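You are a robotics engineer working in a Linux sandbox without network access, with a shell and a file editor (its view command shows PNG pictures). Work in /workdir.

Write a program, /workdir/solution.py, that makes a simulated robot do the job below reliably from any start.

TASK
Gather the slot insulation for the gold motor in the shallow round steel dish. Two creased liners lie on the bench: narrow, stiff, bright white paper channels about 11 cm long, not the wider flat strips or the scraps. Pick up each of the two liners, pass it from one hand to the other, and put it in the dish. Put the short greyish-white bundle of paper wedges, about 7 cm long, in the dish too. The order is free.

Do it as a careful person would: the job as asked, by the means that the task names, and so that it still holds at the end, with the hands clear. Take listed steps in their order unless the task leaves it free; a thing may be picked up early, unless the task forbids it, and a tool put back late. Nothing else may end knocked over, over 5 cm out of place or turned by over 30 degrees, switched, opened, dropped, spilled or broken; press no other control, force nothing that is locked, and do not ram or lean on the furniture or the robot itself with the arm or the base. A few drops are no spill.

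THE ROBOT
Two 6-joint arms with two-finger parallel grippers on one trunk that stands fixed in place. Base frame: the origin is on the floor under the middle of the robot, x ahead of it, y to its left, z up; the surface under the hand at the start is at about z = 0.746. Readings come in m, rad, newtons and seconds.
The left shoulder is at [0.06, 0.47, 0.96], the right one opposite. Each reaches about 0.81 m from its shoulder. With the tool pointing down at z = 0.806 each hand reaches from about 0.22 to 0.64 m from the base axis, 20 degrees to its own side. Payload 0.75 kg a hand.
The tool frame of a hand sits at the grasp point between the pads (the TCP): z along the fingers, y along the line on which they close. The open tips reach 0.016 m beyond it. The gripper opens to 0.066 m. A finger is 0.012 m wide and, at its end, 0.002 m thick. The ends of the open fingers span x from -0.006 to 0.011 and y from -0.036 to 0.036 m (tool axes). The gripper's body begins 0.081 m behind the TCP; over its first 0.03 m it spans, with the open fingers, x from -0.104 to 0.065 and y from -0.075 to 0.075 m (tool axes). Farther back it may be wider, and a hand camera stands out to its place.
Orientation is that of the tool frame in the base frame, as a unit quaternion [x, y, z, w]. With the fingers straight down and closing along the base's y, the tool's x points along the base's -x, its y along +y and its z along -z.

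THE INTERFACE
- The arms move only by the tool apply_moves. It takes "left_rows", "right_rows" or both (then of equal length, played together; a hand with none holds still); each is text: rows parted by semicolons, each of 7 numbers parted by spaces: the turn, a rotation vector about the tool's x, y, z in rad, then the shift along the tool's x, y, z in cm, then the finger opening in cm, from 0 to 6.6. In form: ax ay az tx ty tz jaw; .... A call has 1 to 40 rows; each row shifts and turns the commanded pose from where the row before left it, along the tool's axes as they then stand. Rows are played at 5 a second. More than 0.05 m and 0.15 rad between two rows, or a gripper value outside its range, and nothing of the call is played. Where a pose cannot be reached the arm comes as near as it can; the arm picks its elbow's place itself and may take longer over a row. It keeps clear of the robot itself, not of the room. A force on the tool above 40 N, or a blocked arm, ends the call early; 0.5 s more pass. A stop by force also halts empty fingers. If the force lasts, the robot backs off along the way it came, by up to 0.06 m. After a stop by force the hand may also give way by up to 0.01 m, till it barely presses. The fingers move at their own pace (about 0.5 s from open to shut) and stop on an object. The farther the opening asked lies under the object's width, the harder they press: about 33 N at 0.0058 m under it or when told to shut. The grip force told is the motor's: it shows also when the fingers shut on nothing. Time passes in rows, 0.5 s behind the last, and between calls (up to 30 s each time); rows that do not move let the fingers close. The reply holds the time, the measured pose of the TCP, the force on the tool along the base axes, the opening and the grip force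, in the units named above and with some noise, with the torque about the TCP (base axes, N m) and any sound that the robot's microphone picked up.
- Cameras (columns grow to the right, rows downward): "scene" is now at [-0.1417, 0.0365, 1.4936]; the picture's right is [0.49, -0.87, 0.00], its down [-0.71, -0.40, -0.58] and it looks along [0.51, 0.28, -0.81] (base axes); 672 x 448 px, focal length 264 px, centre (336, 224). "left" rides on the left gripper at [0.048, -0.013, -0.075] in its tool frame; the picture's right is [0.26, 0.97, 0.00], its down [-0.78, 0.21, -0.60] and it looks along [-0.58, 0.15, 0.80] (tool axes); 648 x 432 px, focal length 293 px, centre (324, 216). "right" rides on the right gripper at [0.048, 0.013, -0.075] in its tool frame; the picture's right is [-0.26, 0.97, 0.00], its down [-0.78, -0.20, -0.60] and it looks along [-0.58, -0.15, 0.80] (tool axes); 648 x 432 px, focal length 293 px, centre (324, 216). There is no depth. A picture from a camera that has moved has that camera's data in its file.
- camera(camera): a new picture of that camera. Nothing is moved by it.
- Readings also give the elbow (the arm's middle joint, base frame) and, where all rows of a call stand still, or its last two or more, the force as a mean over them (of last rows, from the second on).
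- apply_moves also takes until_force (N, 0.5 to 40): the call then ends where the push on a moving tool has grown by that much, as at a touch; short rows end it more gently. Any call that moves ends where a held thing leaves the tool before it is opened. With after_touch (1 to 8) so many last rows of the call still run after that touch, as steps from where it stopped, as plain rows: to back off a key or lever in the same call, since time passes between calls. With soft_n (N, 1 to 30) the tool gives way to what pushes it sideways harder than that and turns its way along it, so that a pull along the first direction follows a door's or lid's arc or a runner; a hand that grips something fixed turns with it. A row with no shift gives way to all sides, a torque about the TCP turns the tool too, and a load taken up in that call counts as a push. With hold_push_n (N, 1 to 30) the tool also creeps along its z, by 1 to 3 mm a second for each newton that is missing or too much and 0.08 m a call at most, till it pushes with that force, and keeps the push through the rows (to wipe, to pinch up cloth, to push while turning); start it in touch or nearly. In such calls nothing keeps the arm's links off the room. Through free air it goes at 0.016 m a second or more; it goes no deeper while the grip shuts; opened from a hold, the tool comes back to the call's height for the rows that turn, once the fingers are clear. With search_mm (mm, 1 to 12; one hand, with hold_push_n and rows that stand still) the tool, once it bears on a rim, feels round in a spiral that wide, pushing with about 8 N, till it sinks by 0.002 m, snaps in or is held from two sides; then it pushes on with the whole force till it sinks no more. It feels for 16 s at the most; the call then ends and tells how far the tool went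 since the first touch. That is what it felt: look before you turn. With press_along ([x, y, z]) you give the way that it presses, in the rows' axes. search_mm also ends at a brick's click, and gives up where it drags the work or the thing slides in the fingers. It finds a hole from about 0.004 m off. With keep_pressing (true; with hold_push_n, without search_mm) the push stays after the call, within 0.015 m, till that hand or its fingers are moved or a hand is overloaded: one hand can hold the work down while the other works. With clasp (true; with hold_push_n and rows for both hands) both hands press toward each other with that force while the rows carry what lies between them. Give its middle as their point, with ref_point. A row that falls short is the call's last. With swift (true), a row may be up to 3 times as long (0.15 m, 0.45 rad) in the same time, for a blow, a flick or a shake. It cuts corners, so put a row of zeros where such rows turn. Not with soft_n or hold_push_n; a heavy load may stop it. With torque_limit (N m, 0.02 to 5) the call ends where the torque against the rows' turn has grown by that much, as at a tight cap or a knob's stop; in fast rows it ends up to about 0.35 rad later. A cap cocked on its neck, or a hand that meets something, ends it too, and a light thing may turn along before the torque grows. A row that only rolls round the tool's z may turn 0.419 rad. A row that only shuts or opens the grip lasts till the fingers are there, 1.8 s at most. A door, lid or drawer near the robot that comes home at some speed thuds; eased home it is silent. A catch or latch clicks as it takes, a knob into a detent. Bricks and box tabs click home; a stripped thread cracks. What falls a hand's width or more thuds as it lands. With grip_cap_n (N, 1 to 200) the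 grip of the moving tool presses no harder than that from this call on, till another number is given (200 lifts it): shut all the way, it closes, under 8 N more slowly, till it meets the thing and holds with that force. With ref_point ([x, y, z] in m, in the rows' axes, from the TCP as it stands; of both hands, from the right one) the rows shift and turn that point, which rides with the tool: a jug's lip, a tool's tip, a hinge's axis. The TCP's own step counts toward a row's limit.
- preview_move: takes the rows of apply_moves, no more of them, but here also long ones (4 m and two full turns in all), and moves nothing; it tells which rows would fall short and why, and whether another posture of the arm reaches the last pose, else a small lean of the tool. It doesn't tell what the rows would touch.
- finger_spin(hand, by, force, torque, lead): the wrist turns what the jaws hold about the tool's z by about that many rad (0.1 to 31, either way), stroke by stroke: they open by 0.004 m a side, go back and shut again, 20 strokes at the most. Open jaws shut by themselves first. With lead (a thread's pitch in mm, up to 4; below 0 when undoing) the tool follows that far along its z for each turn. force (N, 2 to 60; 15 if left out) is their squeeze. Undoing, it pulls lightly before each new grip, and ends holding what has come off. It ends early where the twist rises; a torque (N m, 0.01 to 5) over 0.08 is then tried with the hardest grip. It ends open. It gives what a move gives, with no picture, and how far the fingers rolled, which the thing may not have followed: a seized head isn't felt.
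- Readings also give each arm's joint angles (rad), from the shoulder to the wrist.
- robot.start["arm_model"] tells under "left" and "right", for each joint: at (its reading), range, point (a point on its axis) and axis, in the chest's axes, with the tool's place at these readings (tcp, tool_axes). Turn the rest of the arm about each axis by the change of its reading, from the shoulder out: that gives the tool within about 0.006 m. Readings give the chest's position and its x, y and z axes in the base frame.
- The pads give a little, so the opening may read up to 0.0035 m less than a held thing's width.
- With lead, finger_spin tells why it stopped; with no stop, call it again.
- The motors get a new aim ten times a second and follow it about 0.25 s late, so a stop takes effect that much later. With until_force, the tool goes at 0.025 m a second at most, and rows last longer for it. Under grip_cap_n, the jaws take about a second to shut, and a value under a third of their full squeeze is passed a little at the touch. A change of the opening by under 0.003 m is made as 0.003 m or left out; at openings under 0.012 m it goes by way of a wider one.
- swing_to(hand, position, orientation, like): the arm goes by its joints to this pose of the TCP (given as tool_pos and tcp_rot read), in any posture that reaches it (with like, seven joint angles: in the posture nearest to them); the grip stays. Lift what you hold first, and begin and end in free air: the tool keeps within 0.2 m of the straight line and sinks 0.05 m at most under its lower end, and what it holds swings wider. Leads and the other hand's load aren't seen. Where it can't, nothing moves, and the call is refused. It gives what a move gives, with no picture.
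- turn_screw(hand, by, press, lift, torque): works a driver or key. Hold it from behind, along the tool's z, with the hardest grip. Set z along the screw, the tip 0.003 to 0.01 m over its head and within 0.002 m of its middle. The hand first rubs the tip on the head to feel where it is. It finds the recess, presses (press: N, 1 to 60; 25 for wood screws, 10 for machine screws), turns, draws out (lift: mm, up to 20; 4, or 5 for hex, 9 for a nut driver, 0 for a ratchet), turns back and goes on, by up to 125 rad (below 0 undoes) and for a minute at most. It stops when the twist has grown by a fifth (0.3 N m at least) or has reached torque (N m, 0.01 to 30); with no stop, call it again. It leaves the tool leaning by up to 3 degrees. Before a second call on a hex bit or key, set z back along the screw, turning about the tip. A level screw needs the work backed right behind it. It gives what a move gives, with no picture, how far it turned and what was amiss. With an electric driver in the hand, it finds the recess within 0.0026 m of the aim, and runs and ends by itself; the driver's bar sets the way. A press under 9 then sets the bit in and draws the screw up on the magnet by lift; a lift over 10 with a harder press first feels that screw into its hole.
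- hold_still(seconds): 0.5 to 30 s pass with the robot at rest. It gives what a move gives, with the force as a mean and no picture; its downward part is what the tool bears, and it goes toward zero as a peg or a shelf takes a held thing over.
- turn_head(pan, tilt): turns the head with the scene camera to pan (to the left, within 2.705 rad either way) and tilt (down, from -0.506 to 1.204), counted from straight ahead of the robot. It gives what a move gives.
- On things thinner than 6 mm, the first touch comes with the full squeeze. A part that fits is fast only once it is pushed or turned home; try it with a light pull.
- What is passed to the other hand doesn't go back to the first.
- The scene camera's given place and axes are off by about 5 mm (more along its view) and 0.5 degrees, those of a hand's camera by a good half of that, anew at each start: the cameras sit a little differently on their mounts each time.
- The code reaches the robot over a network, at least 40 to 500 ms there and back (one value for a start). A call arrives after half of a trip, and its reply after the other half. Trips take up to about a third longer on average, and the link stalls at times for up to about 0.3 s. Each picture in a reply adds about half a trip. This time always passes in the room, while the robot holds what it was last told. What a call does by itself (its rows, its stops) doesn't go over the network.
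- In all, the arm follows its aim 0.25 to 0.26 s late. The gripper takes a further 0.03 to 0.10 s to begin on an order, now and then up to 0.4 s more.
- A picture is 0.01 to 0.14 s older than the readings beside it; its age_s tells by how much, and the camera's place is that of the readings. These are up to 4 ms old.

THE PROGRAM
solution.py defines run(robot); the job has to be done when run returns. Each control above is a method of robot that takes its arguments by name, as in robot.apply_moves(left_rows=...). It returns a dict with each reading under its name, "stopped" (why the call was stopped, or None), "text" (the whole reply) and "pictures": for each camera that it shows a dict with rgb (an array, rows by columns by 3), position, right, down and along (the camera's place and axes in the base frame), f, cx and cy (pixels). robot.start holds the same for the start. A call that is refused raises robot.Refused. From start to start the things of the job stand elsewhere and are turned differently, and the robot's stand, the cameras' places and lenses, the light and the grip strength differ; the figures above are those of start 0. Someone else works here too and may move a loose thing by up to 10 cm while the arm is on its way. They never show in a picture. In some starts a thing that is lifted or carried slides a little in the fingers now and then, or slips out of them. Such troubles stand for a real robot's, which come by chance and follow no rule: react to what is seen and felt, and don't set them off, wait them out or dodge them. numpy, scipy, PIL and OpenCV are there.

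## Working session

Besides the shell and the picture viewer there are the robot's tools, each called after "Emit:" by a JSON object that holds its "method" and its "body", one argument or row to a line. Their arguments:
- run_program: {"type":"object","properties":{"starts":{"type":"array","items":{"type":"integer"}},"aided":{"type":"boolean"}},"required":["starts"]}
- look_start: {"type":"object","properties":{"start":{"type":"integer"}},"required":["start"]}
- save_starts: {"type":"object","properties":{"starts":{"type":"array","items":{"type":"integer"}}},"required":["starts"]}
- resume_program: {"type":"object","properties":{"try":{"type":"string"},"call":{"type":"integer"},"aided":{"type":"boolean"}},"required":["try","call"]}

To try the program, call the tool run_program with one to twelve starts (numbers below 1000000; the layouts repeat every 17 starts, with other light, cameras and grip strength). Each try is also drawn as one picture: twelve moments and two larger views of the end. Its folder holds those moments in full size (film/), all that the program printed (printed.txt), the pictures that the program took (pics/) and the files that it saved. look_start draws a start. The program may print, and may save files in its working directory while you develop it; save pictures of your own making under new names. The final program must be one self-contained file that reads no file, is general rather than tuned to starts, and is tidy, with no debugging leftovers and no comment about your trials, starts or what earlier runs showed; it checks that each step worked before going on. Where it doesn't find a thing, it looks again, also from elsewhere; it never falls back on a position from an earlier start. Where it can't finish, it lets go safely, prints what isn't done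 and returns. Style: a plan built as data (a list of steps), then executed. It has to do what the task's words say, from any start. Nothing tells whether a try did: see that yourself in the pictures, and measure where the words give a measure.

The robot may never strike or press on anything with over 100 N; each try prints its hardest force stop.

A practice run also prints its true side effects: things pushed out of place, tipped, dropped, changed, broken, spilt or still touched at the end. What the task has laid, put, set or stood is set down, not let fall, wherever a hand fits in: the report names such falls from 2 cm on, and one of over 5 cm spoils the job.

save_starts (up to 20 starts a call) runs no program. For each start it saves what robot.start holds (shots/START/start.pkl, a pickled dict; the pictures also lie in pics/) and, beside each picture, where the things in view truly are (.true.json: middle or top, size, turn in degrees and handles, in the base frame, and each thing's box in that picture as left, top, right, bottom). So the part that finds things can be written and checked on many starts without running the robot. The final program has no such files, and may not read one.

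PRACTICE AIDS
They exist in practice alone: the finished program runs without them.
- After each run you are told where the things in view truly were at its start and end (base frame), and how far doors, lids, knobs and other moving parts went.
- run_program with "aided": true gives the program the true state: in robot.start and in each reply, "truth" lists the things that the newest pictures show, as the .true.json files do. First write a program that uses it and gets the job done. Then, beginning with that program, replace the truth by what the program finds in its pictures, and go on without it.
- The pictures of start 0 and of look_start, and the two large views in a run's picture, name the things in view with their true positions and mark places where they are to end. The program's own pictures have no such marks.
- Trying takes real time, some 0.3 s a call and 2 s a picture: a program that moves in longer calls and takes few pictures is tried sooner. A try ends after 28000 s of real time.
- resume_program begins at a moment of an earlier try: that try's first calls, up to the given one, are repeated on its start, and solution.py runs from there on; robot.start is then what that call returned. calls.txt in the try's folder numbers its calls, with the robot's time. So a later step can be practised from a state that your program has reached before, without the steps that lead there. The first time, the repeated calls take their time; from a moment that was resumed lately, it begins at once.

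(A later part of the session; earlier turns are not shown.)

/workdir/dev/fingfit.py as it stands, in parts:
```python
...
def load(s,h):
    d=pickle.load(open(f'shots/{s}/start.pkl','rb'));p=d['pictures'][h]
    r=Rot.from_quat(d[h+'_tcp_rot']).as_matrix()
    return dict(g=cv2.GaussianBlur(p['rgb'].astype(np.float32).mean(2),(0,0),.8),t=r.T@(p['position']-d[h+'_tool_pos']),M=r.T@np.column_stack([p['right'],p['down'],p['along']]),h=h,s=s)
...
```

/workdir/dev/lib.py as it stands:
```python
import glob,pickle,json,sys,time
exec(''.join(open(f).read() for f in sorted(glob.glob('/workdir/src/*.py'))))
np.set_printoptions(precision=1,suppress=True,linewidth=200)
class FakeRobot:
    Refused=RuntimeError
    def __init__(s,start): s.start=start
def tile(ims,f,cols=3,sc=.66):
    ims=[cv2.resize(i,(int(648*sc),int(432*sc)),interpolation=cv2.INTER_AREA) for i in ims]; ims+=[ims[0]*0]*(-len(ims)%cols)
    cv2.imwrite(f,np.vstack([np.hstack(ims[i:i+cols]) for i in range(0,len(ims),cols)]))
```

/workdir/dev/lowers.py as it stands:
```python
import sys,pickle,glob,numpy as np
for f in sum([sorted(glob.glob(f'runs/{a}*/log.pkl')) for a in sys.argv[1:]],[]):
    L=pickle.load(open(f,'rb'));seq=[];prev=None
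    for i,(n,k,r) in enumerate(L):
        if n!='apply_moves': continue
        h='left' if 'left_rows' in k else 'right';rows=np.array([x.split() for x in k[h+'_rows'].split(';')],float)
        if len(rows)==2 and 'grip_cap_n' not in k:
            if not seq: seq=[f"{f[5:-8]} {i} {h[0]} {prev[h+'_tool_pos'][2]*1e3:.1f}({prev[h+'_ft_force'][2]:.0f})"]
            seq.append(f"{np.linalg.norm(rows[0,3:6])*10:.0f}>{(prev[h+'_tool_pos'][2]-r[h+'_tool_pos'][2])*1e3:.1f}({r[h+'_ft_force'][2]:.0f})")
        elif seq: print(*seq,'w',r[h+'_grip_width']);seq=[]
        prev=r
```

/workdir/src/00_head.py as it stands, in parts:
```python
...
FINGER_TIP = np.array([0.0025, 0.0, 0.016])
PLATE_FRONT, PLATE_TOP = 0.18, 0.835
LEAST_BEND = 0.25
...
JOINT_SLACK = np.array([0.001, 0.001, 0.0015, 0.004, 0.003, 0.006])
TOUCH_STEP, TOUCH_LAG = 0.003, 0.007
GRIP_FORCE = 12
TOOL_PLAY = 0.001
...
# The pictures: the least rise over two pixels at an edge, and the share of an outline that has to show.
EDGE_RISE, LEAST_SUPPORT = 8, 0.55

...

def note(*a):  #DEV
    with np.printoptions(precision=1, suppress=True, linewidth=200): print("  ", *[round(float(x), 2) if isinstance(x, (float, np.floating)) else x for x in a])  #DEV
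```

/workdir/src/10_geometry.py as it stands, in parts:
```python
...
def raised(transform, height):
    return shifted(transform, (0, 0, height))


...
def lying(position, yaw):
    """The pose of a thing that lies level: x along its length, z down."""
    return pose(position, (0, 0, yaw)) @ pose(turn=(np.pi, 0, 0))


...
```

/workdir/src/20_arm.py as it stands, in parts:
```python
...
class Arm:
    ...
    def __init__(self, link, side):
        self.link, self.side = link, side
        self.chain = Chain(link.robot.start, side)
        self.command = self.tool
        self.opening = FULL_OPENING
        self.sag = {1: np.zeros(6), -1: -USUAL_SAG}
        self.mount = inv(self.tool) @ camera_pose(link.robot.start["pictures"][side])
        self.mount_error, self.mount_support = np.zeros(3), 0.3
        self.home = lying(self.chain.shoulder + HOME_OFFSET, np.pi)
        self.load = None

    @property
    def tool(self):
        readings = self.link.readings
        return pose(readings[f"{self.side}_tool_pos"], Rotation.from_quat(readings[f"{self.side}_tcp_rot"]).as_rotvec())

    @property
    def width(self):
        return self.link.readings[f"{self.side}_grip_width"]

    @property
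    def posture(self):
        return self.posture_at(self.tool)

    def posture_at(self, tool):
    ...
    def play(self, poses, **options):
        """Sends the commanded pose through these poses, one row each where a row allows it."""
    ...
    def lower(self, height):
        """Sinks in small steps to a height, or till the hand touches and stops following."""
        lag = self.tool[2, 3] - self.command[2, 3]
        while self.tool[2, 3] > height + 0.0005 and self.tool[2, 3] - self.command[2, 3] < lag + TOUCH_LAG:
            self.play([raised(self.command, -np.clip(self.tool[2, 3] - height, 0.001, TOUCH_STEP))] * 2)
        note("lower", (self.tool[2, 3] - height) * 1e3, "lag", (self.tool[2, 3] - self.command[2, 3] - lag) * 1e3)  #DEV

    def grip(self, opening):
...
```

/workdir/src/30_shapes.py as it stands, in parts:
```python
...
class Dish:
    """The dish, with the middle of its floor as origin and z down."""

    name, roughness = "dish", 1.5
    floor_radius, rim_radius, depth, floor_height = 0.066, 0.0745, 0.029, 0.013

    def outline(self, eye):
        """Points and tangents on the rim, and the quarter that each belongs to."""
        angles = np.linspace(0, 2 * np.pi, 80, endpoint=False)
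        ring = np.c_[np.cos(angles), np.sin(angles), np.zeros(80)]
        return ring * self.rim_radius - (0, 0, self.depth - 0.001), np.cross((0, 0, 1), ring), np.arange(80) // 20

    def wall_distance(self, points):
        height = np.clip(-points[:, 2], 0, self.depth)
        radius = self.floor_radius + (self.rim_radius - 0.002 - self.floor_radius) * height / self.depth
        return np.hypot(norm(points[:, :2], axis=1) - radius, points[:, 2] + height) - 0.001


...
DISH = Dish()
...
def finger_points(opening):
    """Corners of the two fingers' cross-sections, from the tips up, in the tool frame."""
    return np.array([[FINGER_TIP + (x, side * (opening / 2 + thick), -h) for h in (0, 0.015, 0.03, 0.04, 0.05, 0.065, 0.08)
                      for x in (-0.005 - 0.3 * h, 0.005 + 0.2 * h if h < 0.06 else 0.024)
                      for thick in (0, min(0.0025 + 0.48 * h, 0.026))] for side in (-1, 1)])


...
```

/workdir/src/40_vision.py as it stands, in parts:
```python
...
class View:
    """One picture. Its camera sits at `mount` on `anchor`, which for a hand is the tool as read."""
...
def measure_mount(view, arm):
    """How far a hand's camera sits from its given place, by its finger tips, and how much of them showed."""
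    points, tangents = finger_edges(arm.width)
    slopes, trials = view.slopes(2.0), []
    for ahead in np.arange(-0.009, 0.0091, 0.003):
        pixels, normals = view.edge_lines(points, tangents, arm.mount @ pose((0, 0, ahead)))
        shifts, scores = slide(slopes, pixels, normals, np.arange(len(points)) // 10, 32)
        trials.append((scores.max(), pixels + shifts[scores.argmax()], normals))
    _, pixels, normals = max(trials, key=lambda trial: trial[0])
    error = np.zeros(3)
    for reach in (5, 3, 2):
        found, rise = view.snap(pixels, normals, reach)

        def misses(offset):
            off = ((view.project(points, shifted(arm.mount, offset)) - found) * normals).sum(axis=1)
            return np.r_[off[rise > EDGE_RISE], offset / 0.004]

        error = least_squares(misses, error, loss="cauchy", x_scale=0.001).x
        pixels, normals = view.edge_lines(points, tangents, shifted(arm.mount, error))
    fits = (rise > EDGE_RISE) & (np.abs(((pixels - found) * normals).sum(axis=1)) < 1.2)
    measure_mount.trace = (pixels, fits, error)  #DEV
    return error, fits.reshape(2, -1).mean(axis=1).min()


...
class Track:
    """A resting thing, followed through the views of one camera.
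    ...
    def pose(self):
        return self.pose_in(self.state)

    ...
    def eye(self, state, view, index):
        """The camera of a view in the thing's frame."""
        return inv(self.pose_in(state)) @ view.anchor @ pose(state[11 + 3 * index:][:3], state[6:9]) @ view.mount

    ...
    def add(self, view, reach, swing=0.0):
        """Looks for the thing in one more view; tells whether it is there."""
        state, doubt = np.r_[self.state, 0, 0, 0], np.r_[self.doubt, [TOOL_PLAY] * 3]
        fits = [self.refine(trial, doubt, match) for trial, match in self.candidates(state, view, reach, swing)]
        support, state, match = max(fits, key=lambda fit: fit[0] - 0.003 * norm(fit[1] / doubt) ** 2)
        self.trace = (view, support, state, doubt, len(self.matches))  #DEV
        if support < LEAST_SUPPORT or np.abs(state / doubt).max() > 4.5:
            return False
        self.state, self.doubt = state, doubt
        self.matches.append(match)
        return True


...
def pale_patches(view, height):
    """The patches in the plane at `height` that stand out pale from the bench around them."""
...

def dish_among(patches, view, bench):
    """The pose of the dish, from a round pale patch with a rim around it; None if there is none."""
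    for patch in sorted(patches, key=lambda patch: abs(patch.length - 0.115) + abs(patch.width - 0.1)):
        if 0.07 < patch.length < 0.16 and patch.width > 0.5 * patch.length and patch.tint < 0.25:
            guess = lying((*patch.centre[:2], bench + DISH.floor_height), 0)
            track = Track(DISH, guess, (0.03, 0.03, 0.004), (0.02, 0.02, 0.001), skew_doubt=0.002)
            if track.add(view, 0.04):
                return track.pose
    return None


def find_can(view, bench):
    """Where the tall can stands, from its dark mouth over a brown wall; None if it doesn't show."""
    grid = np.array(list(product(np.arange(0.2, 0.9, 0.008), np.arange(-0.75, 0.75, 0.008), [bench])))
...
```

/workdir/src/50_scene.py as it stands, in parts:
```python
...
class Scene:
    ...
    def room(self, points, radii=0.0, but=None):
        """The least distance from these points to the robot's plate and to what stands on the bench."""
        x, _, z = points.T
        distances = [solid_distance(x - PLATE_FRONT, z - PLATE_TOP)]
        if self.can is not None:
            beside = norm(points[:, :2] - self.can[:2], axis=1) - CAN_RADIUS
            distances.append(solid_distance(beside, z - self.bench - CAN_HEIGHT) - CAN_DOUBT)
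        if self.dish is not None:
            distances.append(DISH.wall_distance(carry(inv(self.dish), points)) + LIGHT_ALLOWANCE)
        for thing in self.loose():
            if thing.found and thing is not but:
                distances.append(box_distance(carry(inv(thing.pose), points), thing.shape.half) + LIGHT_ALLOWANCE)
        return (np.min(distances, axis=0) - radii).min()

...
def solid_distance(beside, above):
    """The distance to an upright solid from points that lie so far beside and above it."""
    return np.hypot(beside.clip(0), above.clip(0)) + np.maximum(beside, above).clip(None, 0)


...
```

View /workdir/pics/v.png

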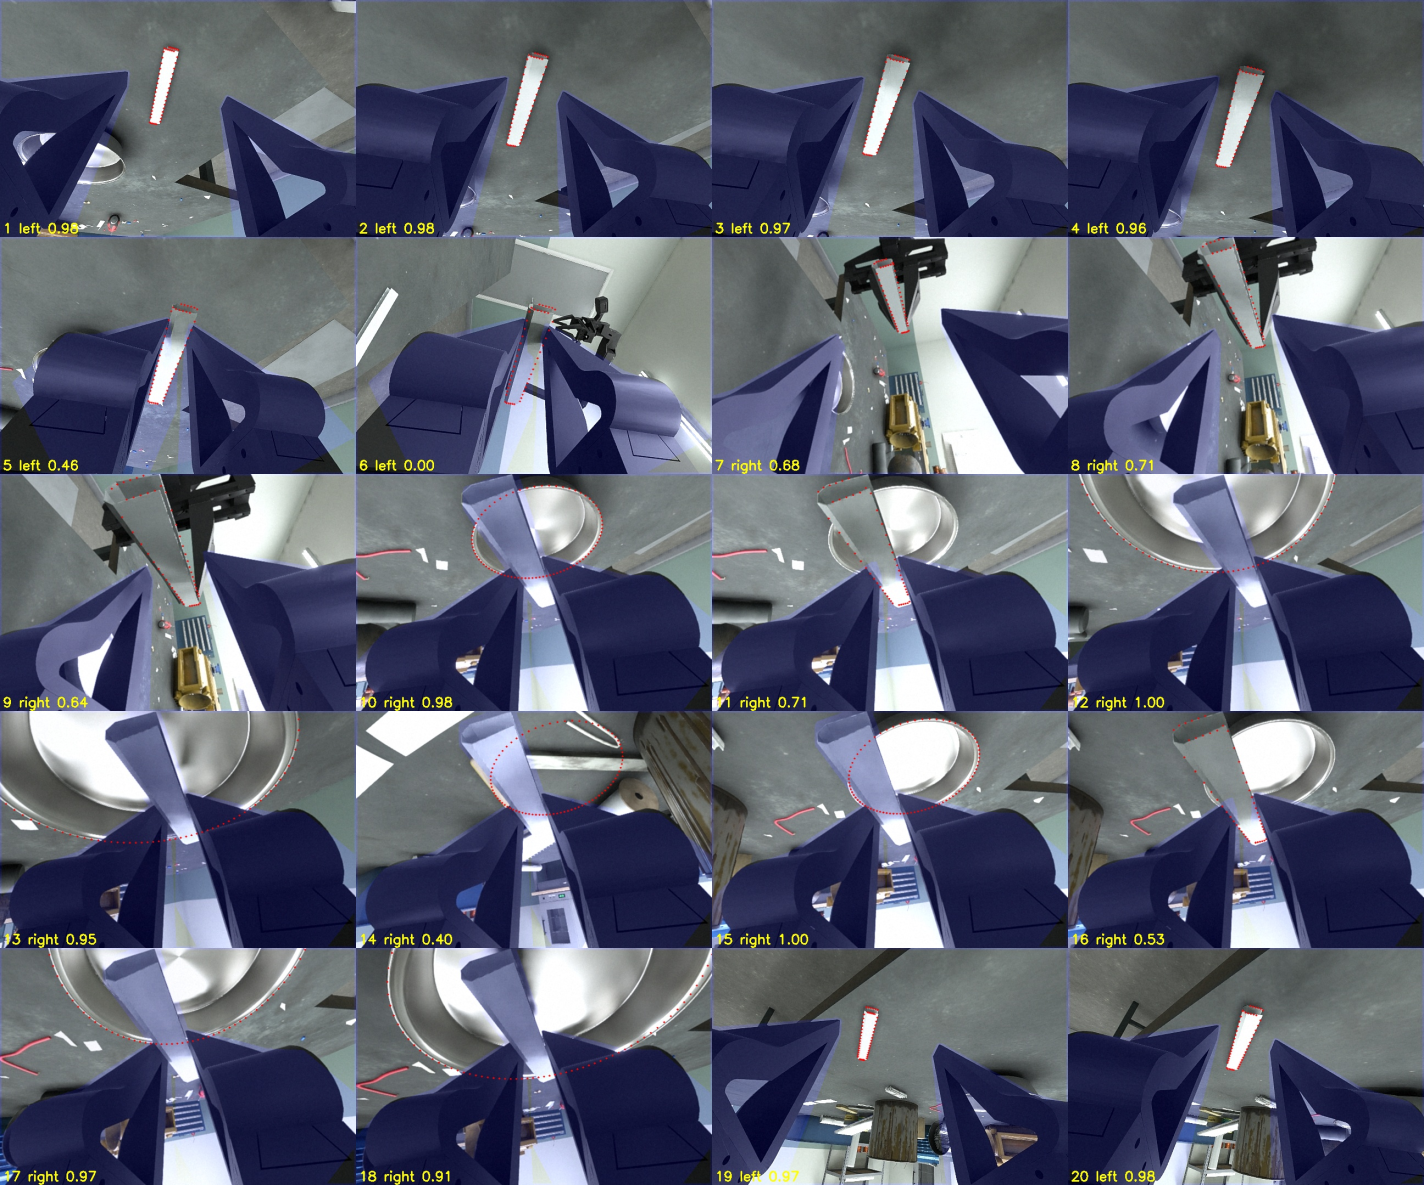

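```bash
cd /workdir && python3 dev/lowers.py 006 007 | cut -c1-220; cat dev/exp5.py | head -40; cat runs/008_start5/printed.txt | head -30
```

```text
006_start1 14 l 764.9(6) 3>2.2(6) 3>2.1(5) 3>2.9(7) 3>0.0(10) 3>0.0(11) w 0.0377
006_start1 39 l 765.5(5) 3>1.5(4) 3>4.0(6) 3>2.9(7) 3>0.0(9) 3>0.0(13) w 0.0368
006_start1 71 r 778.4(5) 3>1.9(5) 3>0.2(6) 3>0.9(5) w 0.0142
006_start1 95 l 765.1(5) 3>3.1(6) 3>2.3(6) 3>2.2(6) 3>0.1(8) 3>0.0(15) w 0.0377
006_start1 128 r 778.5(4) 3>-0.1(6) 3>1.8(6) w 0.0142
007_start0 14 r 768.3(6) 3>2.9(6) 3>1.9(6) 1>0.7(6) w 0.0143
007_start0 42 l 822.5(1) 0>-3.0(0) w 0.014
007_start0 54 l 790.7(5) 3>2.8(6) 3>3.0(5) 3>2.9(5) 3>0.1(8) 3>0.4(11) 3>0.1(14) w 0.0216
007_start0 72 l 766.7(6) 3>2.5(5) 3>2.0(11) 1>0.1(14) 1>0.0(16) 1>0.1(20) 1>0.0(22) 1>0.2(26) 1>0.0(28) w 0.0265
007_start0 98 l 766.0(6) 3>3.2(6) 2>0.5(10) 1>0.0(14) 1>0.1(18) 1>0.1(21) 1>0.0(23) 1>0.0(28) w 0.0143
007_start0 111 l 798.1(5) 3>3.0(5) 3>3.0(5) 3>2.9(6) 3>3.2(5) 3>3.2(5) 3>2.6(5) 3>2.8(6) 3>3.9(5) 3>3.2(5) 3>2.2(5) 3>3.2(5) 3>2.9(6) 3>0.0(11) 3>0.2(17) 3>0.1(21) w 0.0205
007_start0 137 r 767.2(5) 3>1.1(6) 3>0.8(9) 2>0.0(11) 2>0.1(15) w 0.0143
007_start0 159 r 1083.6(-10) 3>2.5(-8) w 0.0143
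007_start0 169 l 791.6(5) 3>2.7(5) 3>2.9(5) 3>2.9(5) 3>1.2(8) 3>0.1(9) 3>0.1(12) w 0.0221
007_start0 187 r 762.8(6) 3>0.7(11) 3>0.2(14) 3>0.1(20) w 0.0351
007_start0 210 r 765.5(7) 3>2.8(6) 3>0.6(10) 2>0.1(15) 2>0.1(20) 2>0.0(22) w 0.0364
007_start0 233 r 766.4(6) 3>3.3(7) 2>0.1(10) 2>0.2(14) 2>0.0(18) 2>0.0(19) w 0.0203
007_start0 253 r 805.5(4) 3>3.1(6) 3>2.3(6) 3>5.0(5) 3>2.5(6) 3>1.0(7) 3>-0.2(8) 3>0.6(10) 3>-0.1(9) w 0.0283
007_start4 14 r 763.8(5) 3>2.8(6) 2>0.0(10) 2>0.1(13) 2>0.0(17) 2>-0.2(21) w 0.0294
007_start4 40 l 767.2(3) 3>0.0(3) 3>0.0(3) 3>0.0(4) w 0.0
007_start4 63 r 763.2(-8) 3>0.1(-6) 3>-0.1(-4) 3>0.1(-2) w 0.0144
007_start4 85 r 1083.0(-10) 3>2.5(-8) w 0.0141
007_start4 98 l 784.4(5) 3>3.2(6) 3>3.5(5) 3>2.8(6) 3>1.3(6) 3>1.4(7) 3>0.0(10) 3>-0.1(13) w 0.0221
007_start4 118 r 765.2(6) 3>0.4(7) 3>0.0(9) 3>-0.1(8) w 0.0141
007_start4 152 l 779.3(4) 3>2.8(5) 3>1.2(6) 3>2.7(5) 3>0.4(7) 3>0.0(9) w 0.0221
007_start4 169 r 758.8(6) 3>2.5(7) 3>0.1(15) 3>0.1(19) 3>0.1(26) w 0.0205
007_start4 186 r 787.9(6) 3>2.9(5) 3>1.3(5) 3>2.0(5) 3>1.2(7) 3>0.0(10) w 0.0285
007_start5 17 l 781.9(4) 3>4.3(4) 1>0.2(7) 1>0.0(9) 1>0.0(8) 1>0.0(10) 1>0.0(10) 1>0.0(12) 1>0.0(14) 1>0.0(14) 1>-0.1(15) w 0.0141
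007_start5 57 r 804.3(-1) 3>-0.4(0) 3>-0.4(-0) 3>-0.6(0) w 0.066
007_start5 81 r 804.2(6) 3>3.5(5) 3>3.3(6) 3>1.5(6) 3>0.1(5) 3>0.2(10) 3>-0.2(10) w 0.0219
007_start5 99 l 785.5(4) 3>2.7(4) 3>0.5(8) 3>0.3(11) 3>-0.1(11) w 0.0144
007_start5 121 l 1081.3(4) 2>-0.2(5) w 0.0138
007_start5 131 r 810.4(5) 3>3.0(4) 3>1.5(4) 3>2.6(4) 3>1.7(8) 3>0.3(7) 3>0.2(8) w 0.0219
007_start5 149 r 784.1(6) 3>2.9(8) 3>1.4(11) 2>0.2(12) 2>0.1(12) 2>0.0(14) w 0.0204
007_start5 166 r 823.0(6) 3>2.5(6) 3>3.4(6) 3>2.5(6) 3>2.4(7) 3>2.9(5) 3>5.3(5) 3>0.0(6) 3>1.8(7) 3>0.3(8) 3>0.5(10) w 0.0282
def run(robot):
    import re
    sc=Scene(robot);a=sc.arms[0];a.swing(a.home);sc.arms[1].swing(sc.arms[1].home)
    for yaw,lean,cant in ((90,0,0),(90,0,7),(90,0,-7),(135,0,0),(180,0,0),(180,-20,0),(45,0,0),(0,0,0),(0,-20,0),(90,-25,0)):
        o=[]
        for x in (.21,.24,.26,.28,.30):
            T=lying((x,.1,.86),np.radians(yaw))@pose(turn=(np.radians(cant),0,0))@pose(turn=(0,np.radians(lean),0))
            if x==.21: a.follow(sc.path(a,raised(T,.08)))
            last=a.command;rows=[]
            for i in range(38):
                end=raised(T,-.003*i);rows.append(' '.join(f'{n:.5f}' for n in [*turn_between(last,end),*(inv(last)@end)[:3,3]*100,3.0]));last=end
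            t=robot.preview_move(left_rows='; '.join(rows))['text']
            m=re.search(r'rows? (\d+)',t)
            if yaw==90 and lean==0 and cant==0 and x==.21: print(t[:400])
            if m and 'body' in t:
                E=raised(T,-.003*(int(m[1])-1));p,r=arm_points(a,a.chain.solve(E),.03);o.append(f'x{x} z{E[2,3]:.3f} room {sc.room(p,r)*1e3:.0f}')
            else: p,r=arm_points(a,a.chain.solve(end),.03);o.append(f'x{x} free {sc.room(p,r)*1e3:.0f}')
        print(yaw,lean,cant,*o,sep=' | ')
left hand would fall short: row 5, 6, 7, 8, 9, 10, 11, 12, 13, 14, 15, 16, 17, 18, 19, 20, 21, 22, 23, 24, 25, 26, 27, 28, 29, 30, 31, 32, 33, 34, 35, 36, 37, 38 (row 5: the arm would meet the robot's body; short by 0.005 m and 0.0 rad; no clear posture reaches the last pose from here)
90 | 0 | 0 | x0.21 z0.848 room 12 | x0.24 z0.758 room 4 | x0.26 free 5 | x0.28 free 25 | x0.3 free 45
90 | 0 | 7 | x0.21 z0.845 room 11 | x0.24 z0.752 room 7 | x0.26 free 16 | x0.28 free 36 | x0.3 free 56
90 | 0 | -7 | x0.21 z0.851 room 13 | x0.24 z0.800 room 15 | x0.26 z0.770 room 6 | x0.28 free 16 | x0.3 free 36
135 | 0 | 0 | x0.21 z0.842 room 8 | x0.24 z0.758 room -5 | x0.26 free 7 | x0.28 free 27 | x0.3 free 47
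180 | 0 | 0 | x0.21 z0.761 room -2 | x0.24 z0.752 room -5 | x0.26 free 15 | x0.28 free 35 | x0.3 free 55
180 | -20 | 0 | x0.21 z0.803 room 2 | x0.24 z0.785 room -5 | x0.26 z0.779 room -6 | x0.28 free 5 | x0.3 free 25
45 | 0 | 0 | x0.21 z0.836 room 8 | x0.24 z0.761 room 7 | x0.26 free -1 | x0.28 free 9 | x0.3 free 29
0 | 0 | 0 | x0.21 z0.749 room -1 | x0.24 free -1 | x0.26 free -1 | x0.28 free -1 | x0.3 free 16
0 | -20 | 0 | x0.21 free 18 | x0.24 free 29 | x0.26 free 32 | x0.28 free 43 | x0.3 free 59
90 | -25 | 0 | x0.21 z0.851 room 12 | x0.24 z0.773 room -0 | x0.26 free 5 | x0.28 free 25 | x0.3 free 45
```

```bash
cd /workdir && git init -q 2>/dev/null; printf 'runs\nshots\npics\nstart0\n__pycache__\n' > .gitignore; git add -A >/dev/null 2>&1; git -c user.name=a -c user.email=a@b commit -qm "state at 007" 2>&1 | tail -1
python3 - <<'E'
import re
def sub(f,a,b,n=1):
    s=open('src/'+f).read(); assert a in s,(f,a); open('src/'+f,'w').write(s.replace(a,b,n))
sub('00_head.py','''TOUCH_STEP, TOUCH_LAG = 0.003, 0.007
GRIP_FORCE = 12''','''TOUCH_STEP, TOUCH_FORCE, USUAL_DRAG, MOST_LAG = 0.003, 3.5, 5.5, 0.03
GRIP_FORCE = 16''')
sub('00_head.py','PLATE_FRONT, PLATE_TOP = 0.18, 0.835','PLATE_FRONT, PLATE_TOP, PLATE_GUARD = 0.18, 0.835, 0.004')
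s=open('src/00_head.py').read(); open('src/00_head.py','w').write(s[:s.index('def note')])
sub('20_arm.py','''        """Sinks in small steps to a height, or till the hand touches and stops following."""
        lag = self.tool[2, 3] - self.command[2, 3]
        while self.tool[2, 3] > height + 0.0005 and self.tool[2, 3] - self.command[2, 3] < lag + TOUCH_LAG:
            self.play([raised(self.command, -np.clip(self.tool[2, 3] - height, 0.001, TOUCH_STEP))] * 2)
        note("lower", (self.tool[2, 3] - height) * 1e3, "lag", (self.tool[2, 3] - self.command[2, 3] - lag) * 1e3)  #DEV
''','''        """Sinks in small steps to a height, or till the hand stops following and feels more than friction."""
        lag = 0.0
        while self.tool[2, 3] > height + 0.0005 and lag < MOST_LAG:
            before = self.tool[2, 3]
            step = np.clip(before - height, TOUCH_STEP / 2, TOUCH_STEP)
            self.play([raised(self.command, -step)] * 3)
            sunk = before - self.tool[2, 3]
            if sunk > 0.7 * step:
                self.drags, lag = self.drags[-8:] + [self.lift], 0.0
            elif self.lift > np.median(self.drags) + TOUCH_FORCE:
                break
            else:
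                lag += step - sunk
        note("lower", (self.tool[2, 3] - height) * 1e3, "lag", lag * 1e3, "Fz", self.lift, np.median(self.drags))  #DEV
''')
sub('20_arm.py','''        self.load = None

''','''        self.drags = [USUAL_DRAG]
        self.load = None

''')
sub('20_arm.py','''    @property
    def posture(self):''','''    @property
    def lift(self):
        return self.link.readings[f"{self.side}_ft_force"][2]

    @property
    def posture(self):''')
sub('30_shapes.py','for thick in (0, min(0.0025 + 0.48 * h, 0.026))]','for thick in (min(0.11 * h, 0.006), min(0.0025 + 0.48 * h, 0.026))]')
sub('30_shapes.py','''0.066, 0.0745, 0.029, 0.013''','''0.0615, 0.0745, 0.029, 0.013''')
sub('30_shapes.py','''        radius = self.floor_radius + (self.rim_radius - 0.002 - self.floor_radius) * height / self.depth''','''        radius = self.floor_radius + (self.rim_radius - 0.002 - self.floor_radius) * np.sqrt(height / self.depth)''')
sub('40_vision.py','''    measure_mount.trace = (pixels, fits, error)  #DEV\n''','')
sub('40_vision.py','''        self.trace = (view, support, state, doubt, len(self.matches))  #DEV
        if support < LEAST_SUPPORT or''','''        self.trace = (view, support, state, doubt, len(self.matches))  #DEV
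        self.support = support
        if support < LEAST_SUPPORT or''')
sub('40_vision.py','''def dish_among(patches, view, bench):
    """The pose of the dish, from a round pale patch with a rim around it; None if there is none."""
    for patch in sorted(patches, key=lambda patch: abs(patch.length - 0.115) + abs(patch.width - 0.1)):
        if 0.07 < patch.length < 0.16 and patch.width > 0.5 * patch.length and patch.tint < 0.25:
            guess = lying((*patch.centre[:2], bench + DISH.floor_height), 0)
            track = Track(DISH, guess, (0.03, 0.03, 0.004), (0.02, 0.02, 0.001), skew_doubt=0.002)
            if track.add(view, 0.04):
                return track.pose
    return None
''','''def dish_among(patches, view, bench):
    """The pose of the dish, from a round pale patch with a rim around it; None if there is none."""
    tracks = []
    for patch in patches:
        if 0.07 < patch.length < 0.16 and patch.width > 0.5 * patch.length and patch.tint < 0.25:
            guess = lying((*patch.centre[:2], bench + DISH.floor_height), 0)
            track = Track(DISH, guess, (0.03, 0.03, 0.004), (0.02, 0.02, 0.001), skew_doubt=0.002)
            if track.add(view, 0.04):
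                tracks.append(track)
    dish_among.all = tracks  #DEV
    best = max(tracks, key=lambda track: track.support, default=None)
    return best.pose if best and best.support > SURE_SUPPORT else None
''')
sub('00_head.py','EDGE_RISE, LEAST_SUPPORT = 8, 0.55','EDGE_RISE, LEAST_SUPPORT, SURE_SUPPORT = 8, 0.55, 0.75')
sub('50_scene.py','distances = [solid_distance(x - PLATE_FRONT, z - PLATE_TOP)]','distances = [solid_distance(x - PLATE_FRONT, z - PLATE_TOP) - PLATE_GUARD]')
E
cat > dev/t_dish.py <<'E'
from lib import *
items=[(f'shot{s}',pickle.load(open(f'shots/{s}/start.pkl','rb'))['pictures']['scene'],json.load(open(f'shots/{s}/pics/000_scene.true.json'))['things']) for s in range(17)]
for f in sorted(glob.glob('runs/*/log.pkl')):
    for i,(n,k,r) in enumerate(pickle.load(open(f,'rb'))):
        if n=='camera' and k['camera']=='scene' and 'truth' in r: items.append((f[5:-8]+f':{i}',r['pictures']['scene'],r['truth']))
for n,p,tr in items:
    t0=time.time();v=View(p);P=pale_patches(v,.756);dish_among(P,v,.75)
    c=[np.array(t['centre'][:2]) for t in tr if 'dish' in t['name']]
    print(n,c[0]*1e3 if c else None,[(round(t.support,2),round(norm(t.pose[:2,3]-c[0])*1e3) if c else None) for t in dish_among.all],round(time.time()-t0,1))
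E
cat >> dev/lib.py <<'E'
def note(*a): pass
E
rm src/90_dev.py; cd /workdir && python3 dev/t_dish.py | sed 's/np.float64//g'
```

```text
bash: line 129: git: command not found
shot0 [490.  94.] [((0.98), 3)] 0.6
shot1 [531. -24.] [((0.95), 8), ((0.55), 623), ((0.59), 482)] 0.5
shot2 [577.  87.] [((0.86), 11), ((0.66), 556)] 0.5
shot3 [520. 125.] [((0.94), 6)] 0.4
shot4 [473.   1.] [((0.93), 13), ((0.56), 427)] 0.5
shot5 [578. -18.] [((0.71), 12)] 0.4
shot6 [535.  83.] [((0.93), 6)] 0.4
shot7 [ 505. -304.] [((0.93), 9)] 0.4
shot8 [558. -27.] [((0.81), 10)] 0.3
shot9 [430.  14.] [((0.97), 2), ((0.63), 429)] 0.5
shot10 [571. -40.] [((0.9), 11), ((0.57), 570)] 0.5
shot11 [581. -58.] [((0.86), 9), ((0.55), 418)] 0.5
shot12 [510. -28.] [((0.69), 527), ((0.89), 4), ((0.6), 684), ((0.6), 423)] 0.6
shot13 [482.  43.] [((0.94), 23)] 0.4
shot14 [543.  40.] [((0.93), 6), ((0.61), 466)] 0.4
shot15 [499.   3.] [((0.9), 9)] 0.5
shot16 [466.  38.] [((0.98), 1)] 0.5
002_start0:27 [490.  94.] [] 0.4
004_start0:16 [490.  94.] [((0.62), 469)] 0.5
004_start0:25 [490.  94.] [((0.59), 177), ((0.6), 485), ((0.58), 176)] 0.7
005_start1:6 [531. -24.] [((0.6), 633), ((0.99), 5)] 0.5
005_start15:6 [499.   3.] [((0.87), 8)] 0.5
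005_start2:6 [577.  87.] [((0.87), 9)] 0.4
005_start4:6 [473.   1.] [((0.95), 14)] 0.5
005_start5:6 [578. -18.] [((0.9), 10)] 0.5
005_start7:6 [ 505. -304.] [((0.93), 12)] 0.2
006_start1:4 [531. -24.] [((0.65), 624), ((0.99), 5)] 0.6
006_start1:30 [531. -24.] [((0.99), 5), ((0.67), 624)] 0.5
006_start1:85 [531. -24.] [((0.57), 621), ((0.98), 5)] 0.5
007_start0:6 [490.  94.] [((0.93), 3)] 0.5
007_start0:45 [490.  94.] [((0.57), 348), ((0.71), 5)] 0.5
007_start0:90 [490.  94.] [((0.95), 3), ((0.95), 3), ((0.95), 3)] 0.7
007_start0:200 [490.  94.] [((0.95), 3), ((0.96), 4), ((0.96), 4), ((0.96), 4)] 0.7
007_start0:225 [490.  94.] [((0.96), 3), ((0.96), 4), ((0.96), 4), ((0.63), 462), ((0.96), 4)] 0.7
007_start4:6 [473.   1.] [((0.95), 14)] 0.5
007_start4:29 [473.   1.] [((0.95), 14)] 0.5
007_start4:53 [473.   1.] [((0.95), 14)] 0.5
007_start5:6 [578. -18.] [((0.87), 10)] 0.4
007_start5:65 [578. -18.] [((0.6), 502)] 0.4
007_start5:72 [578. -18.] [((0.89), 9), ((0.56), 509)] 0.5
```

```bash
cd /workdir && rm -f .gitignore; mkdir -p bak && cp -r src bak/src_009 && python3 - <<'E'
def sub(f,a,b,n=1):
    s=open('src/'+f).read(); assert a in s,(f,a); open('src/'+f,'w').write(s.replace(a,b,n))
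sub('30_shapes.py','''        """Points and tangents on the rim, and the quarter that each belongs to."""
        angles = np.linspace(0, 2 * np.pi, 80, endpoint=False)
        ring = np.c_[np.cos(angles), np.sin(angles), np.zeros(80)]
        return ring * self.rim_radius - (0, 0, self.depth - 0.001), np.cross((0, 0, 1), ring), np.arange(80) // 20
''','''        """Points and tangents on the rim and on what shows of the floor's edge, and the part that each belongs to."""
        angles = np.linspace(0, 2 * np.pi, 80, endpoint=False)
        ring = np.c_[np.cos(angles), np.sin(angles), np.zeros(80)]
        floor = ring[::2] * self.floor_radius
        at_rim = floor + (eye - floor) * self.depth / max(-eye[2], self.depth)
        points = np.vstack([ring * self.rim_radius - (0, 0, self.depth - 0.001),
                            floor[norm(at_rim[:, :2], axis=1) < self.rim_radius - 0.012]])
        return points, np.cross((0, 0, 1), points), np.minimum(np.arange(len(points)) // 20, 4)
''')
E
python3 dev/t_dish.py | sed 's/np.float64//g'
```

```text
shot0 [490.  94.] [((0.99), 3)] 0.5
shot1 [531. -24.] [((0.96), 8)] 0.5
shot2 [577.  87.] [((0.83), 11), ((0.57), 555)] 0.5
shot3 [520. 125.] [((0.95), 6)] 0.4
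shot4 [473.   1.] [((0.95), 13)] 0.4
shot5 [578. -18.] [((0.75), 12)] 0.4
shot6 [535.  83.] [((0.95), 6), ((0.64), 524)] 0.3
shot7 [ 505. -304.] [((0.94), 10)] 0.3
shot8 [558. -27.] [((0.84), 10)] 0.2
shot9 [430.  14.] [((0.97), 2)] 0.5
shot10 [571. -40.] [((0.92), 11)] 0.4
shot11 [581. -58.] [((0.88), 8)] 0.5
shot12 [510. -28.] [((0.63), 567), ((0.91), 4), ((0.56), 421)] 0.5
shot13 [482.  43.] [((0.95), 23)] 0.4
shot14 [543.  40.] [((0.95), 6), ((0.59), 466)] 0.4
shot15 [499.   3.] [((0.92), 9)] 0.5
shot16 [466.  38.] [((0.98), 1)] 0.5
002_start0:27 [490.  94.] [] 0.4
004_start0:16 [490.  94.] [] 0.5
004_start0:25 [490.  94.] [((0.6), 486), ((0.56), 374)] 0.7
005_start1:6 [531. -24.] [((0.99), 5)] 0.5
005_start15:6 [499.   3.] [((0.9), 8)] 0.4
005_start2:6 [577.  87.] [((0.9), 9)] 0.4
005_start4:6 [473.   1.] [((0.96), 13)] 0.5
005_start5:6 [578. -18.] [((0.93), 10)] 0.4
005_start7:6 [ 505. -304.] [((0.92), 12)] 0.2
006_start1:4 [531. -24.] [((0.99), 5)] 0.6
006_start1:30 [531. -24.] [((0.99), 5), ((0.56), 624)] 0.5
006_start1:85 [531. -24.] [((0.99), 5)] 0.5
007_start0:6 [490.  94.] [((0.94), 3)] 0.5
007_start0:45 [490.  94.] [((0.55), 462), ((0.78), 4)] 0.6
007_start0:90 [490.  94.] [((0.95), 3), ((0.95), 3), ((0.95), 3)] 0.7
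007_start0:200 [490.  94.] [((0.94), 3), ((0.95), 4), ((0.95), 3), ((0.56), 470), ((0.94), 3)] 0.8
007_start0:225 [490.  94.] [((0.94), 3), ((0.95), 4), ((0.95), 3), ((0.94), 3)] 0.7
007_start4:6 [473.   1.] [((0.96), 13), ((0.56), 426)] 0.5
007_start4:29 [473.   1.] [((0.96), 14)] 0.5
007_start4:53 [473.   1.] [((0.96), 13), ((0.55), 426)] 0.4
007_start5:6 [578. -18.] [((0.91), 9)] 0.4
007_start5:65 [578. -18.] [((0.57), 505)] 0.4
007_start5:72 [578. -18.] [((0.91), 9)] 0.4
```

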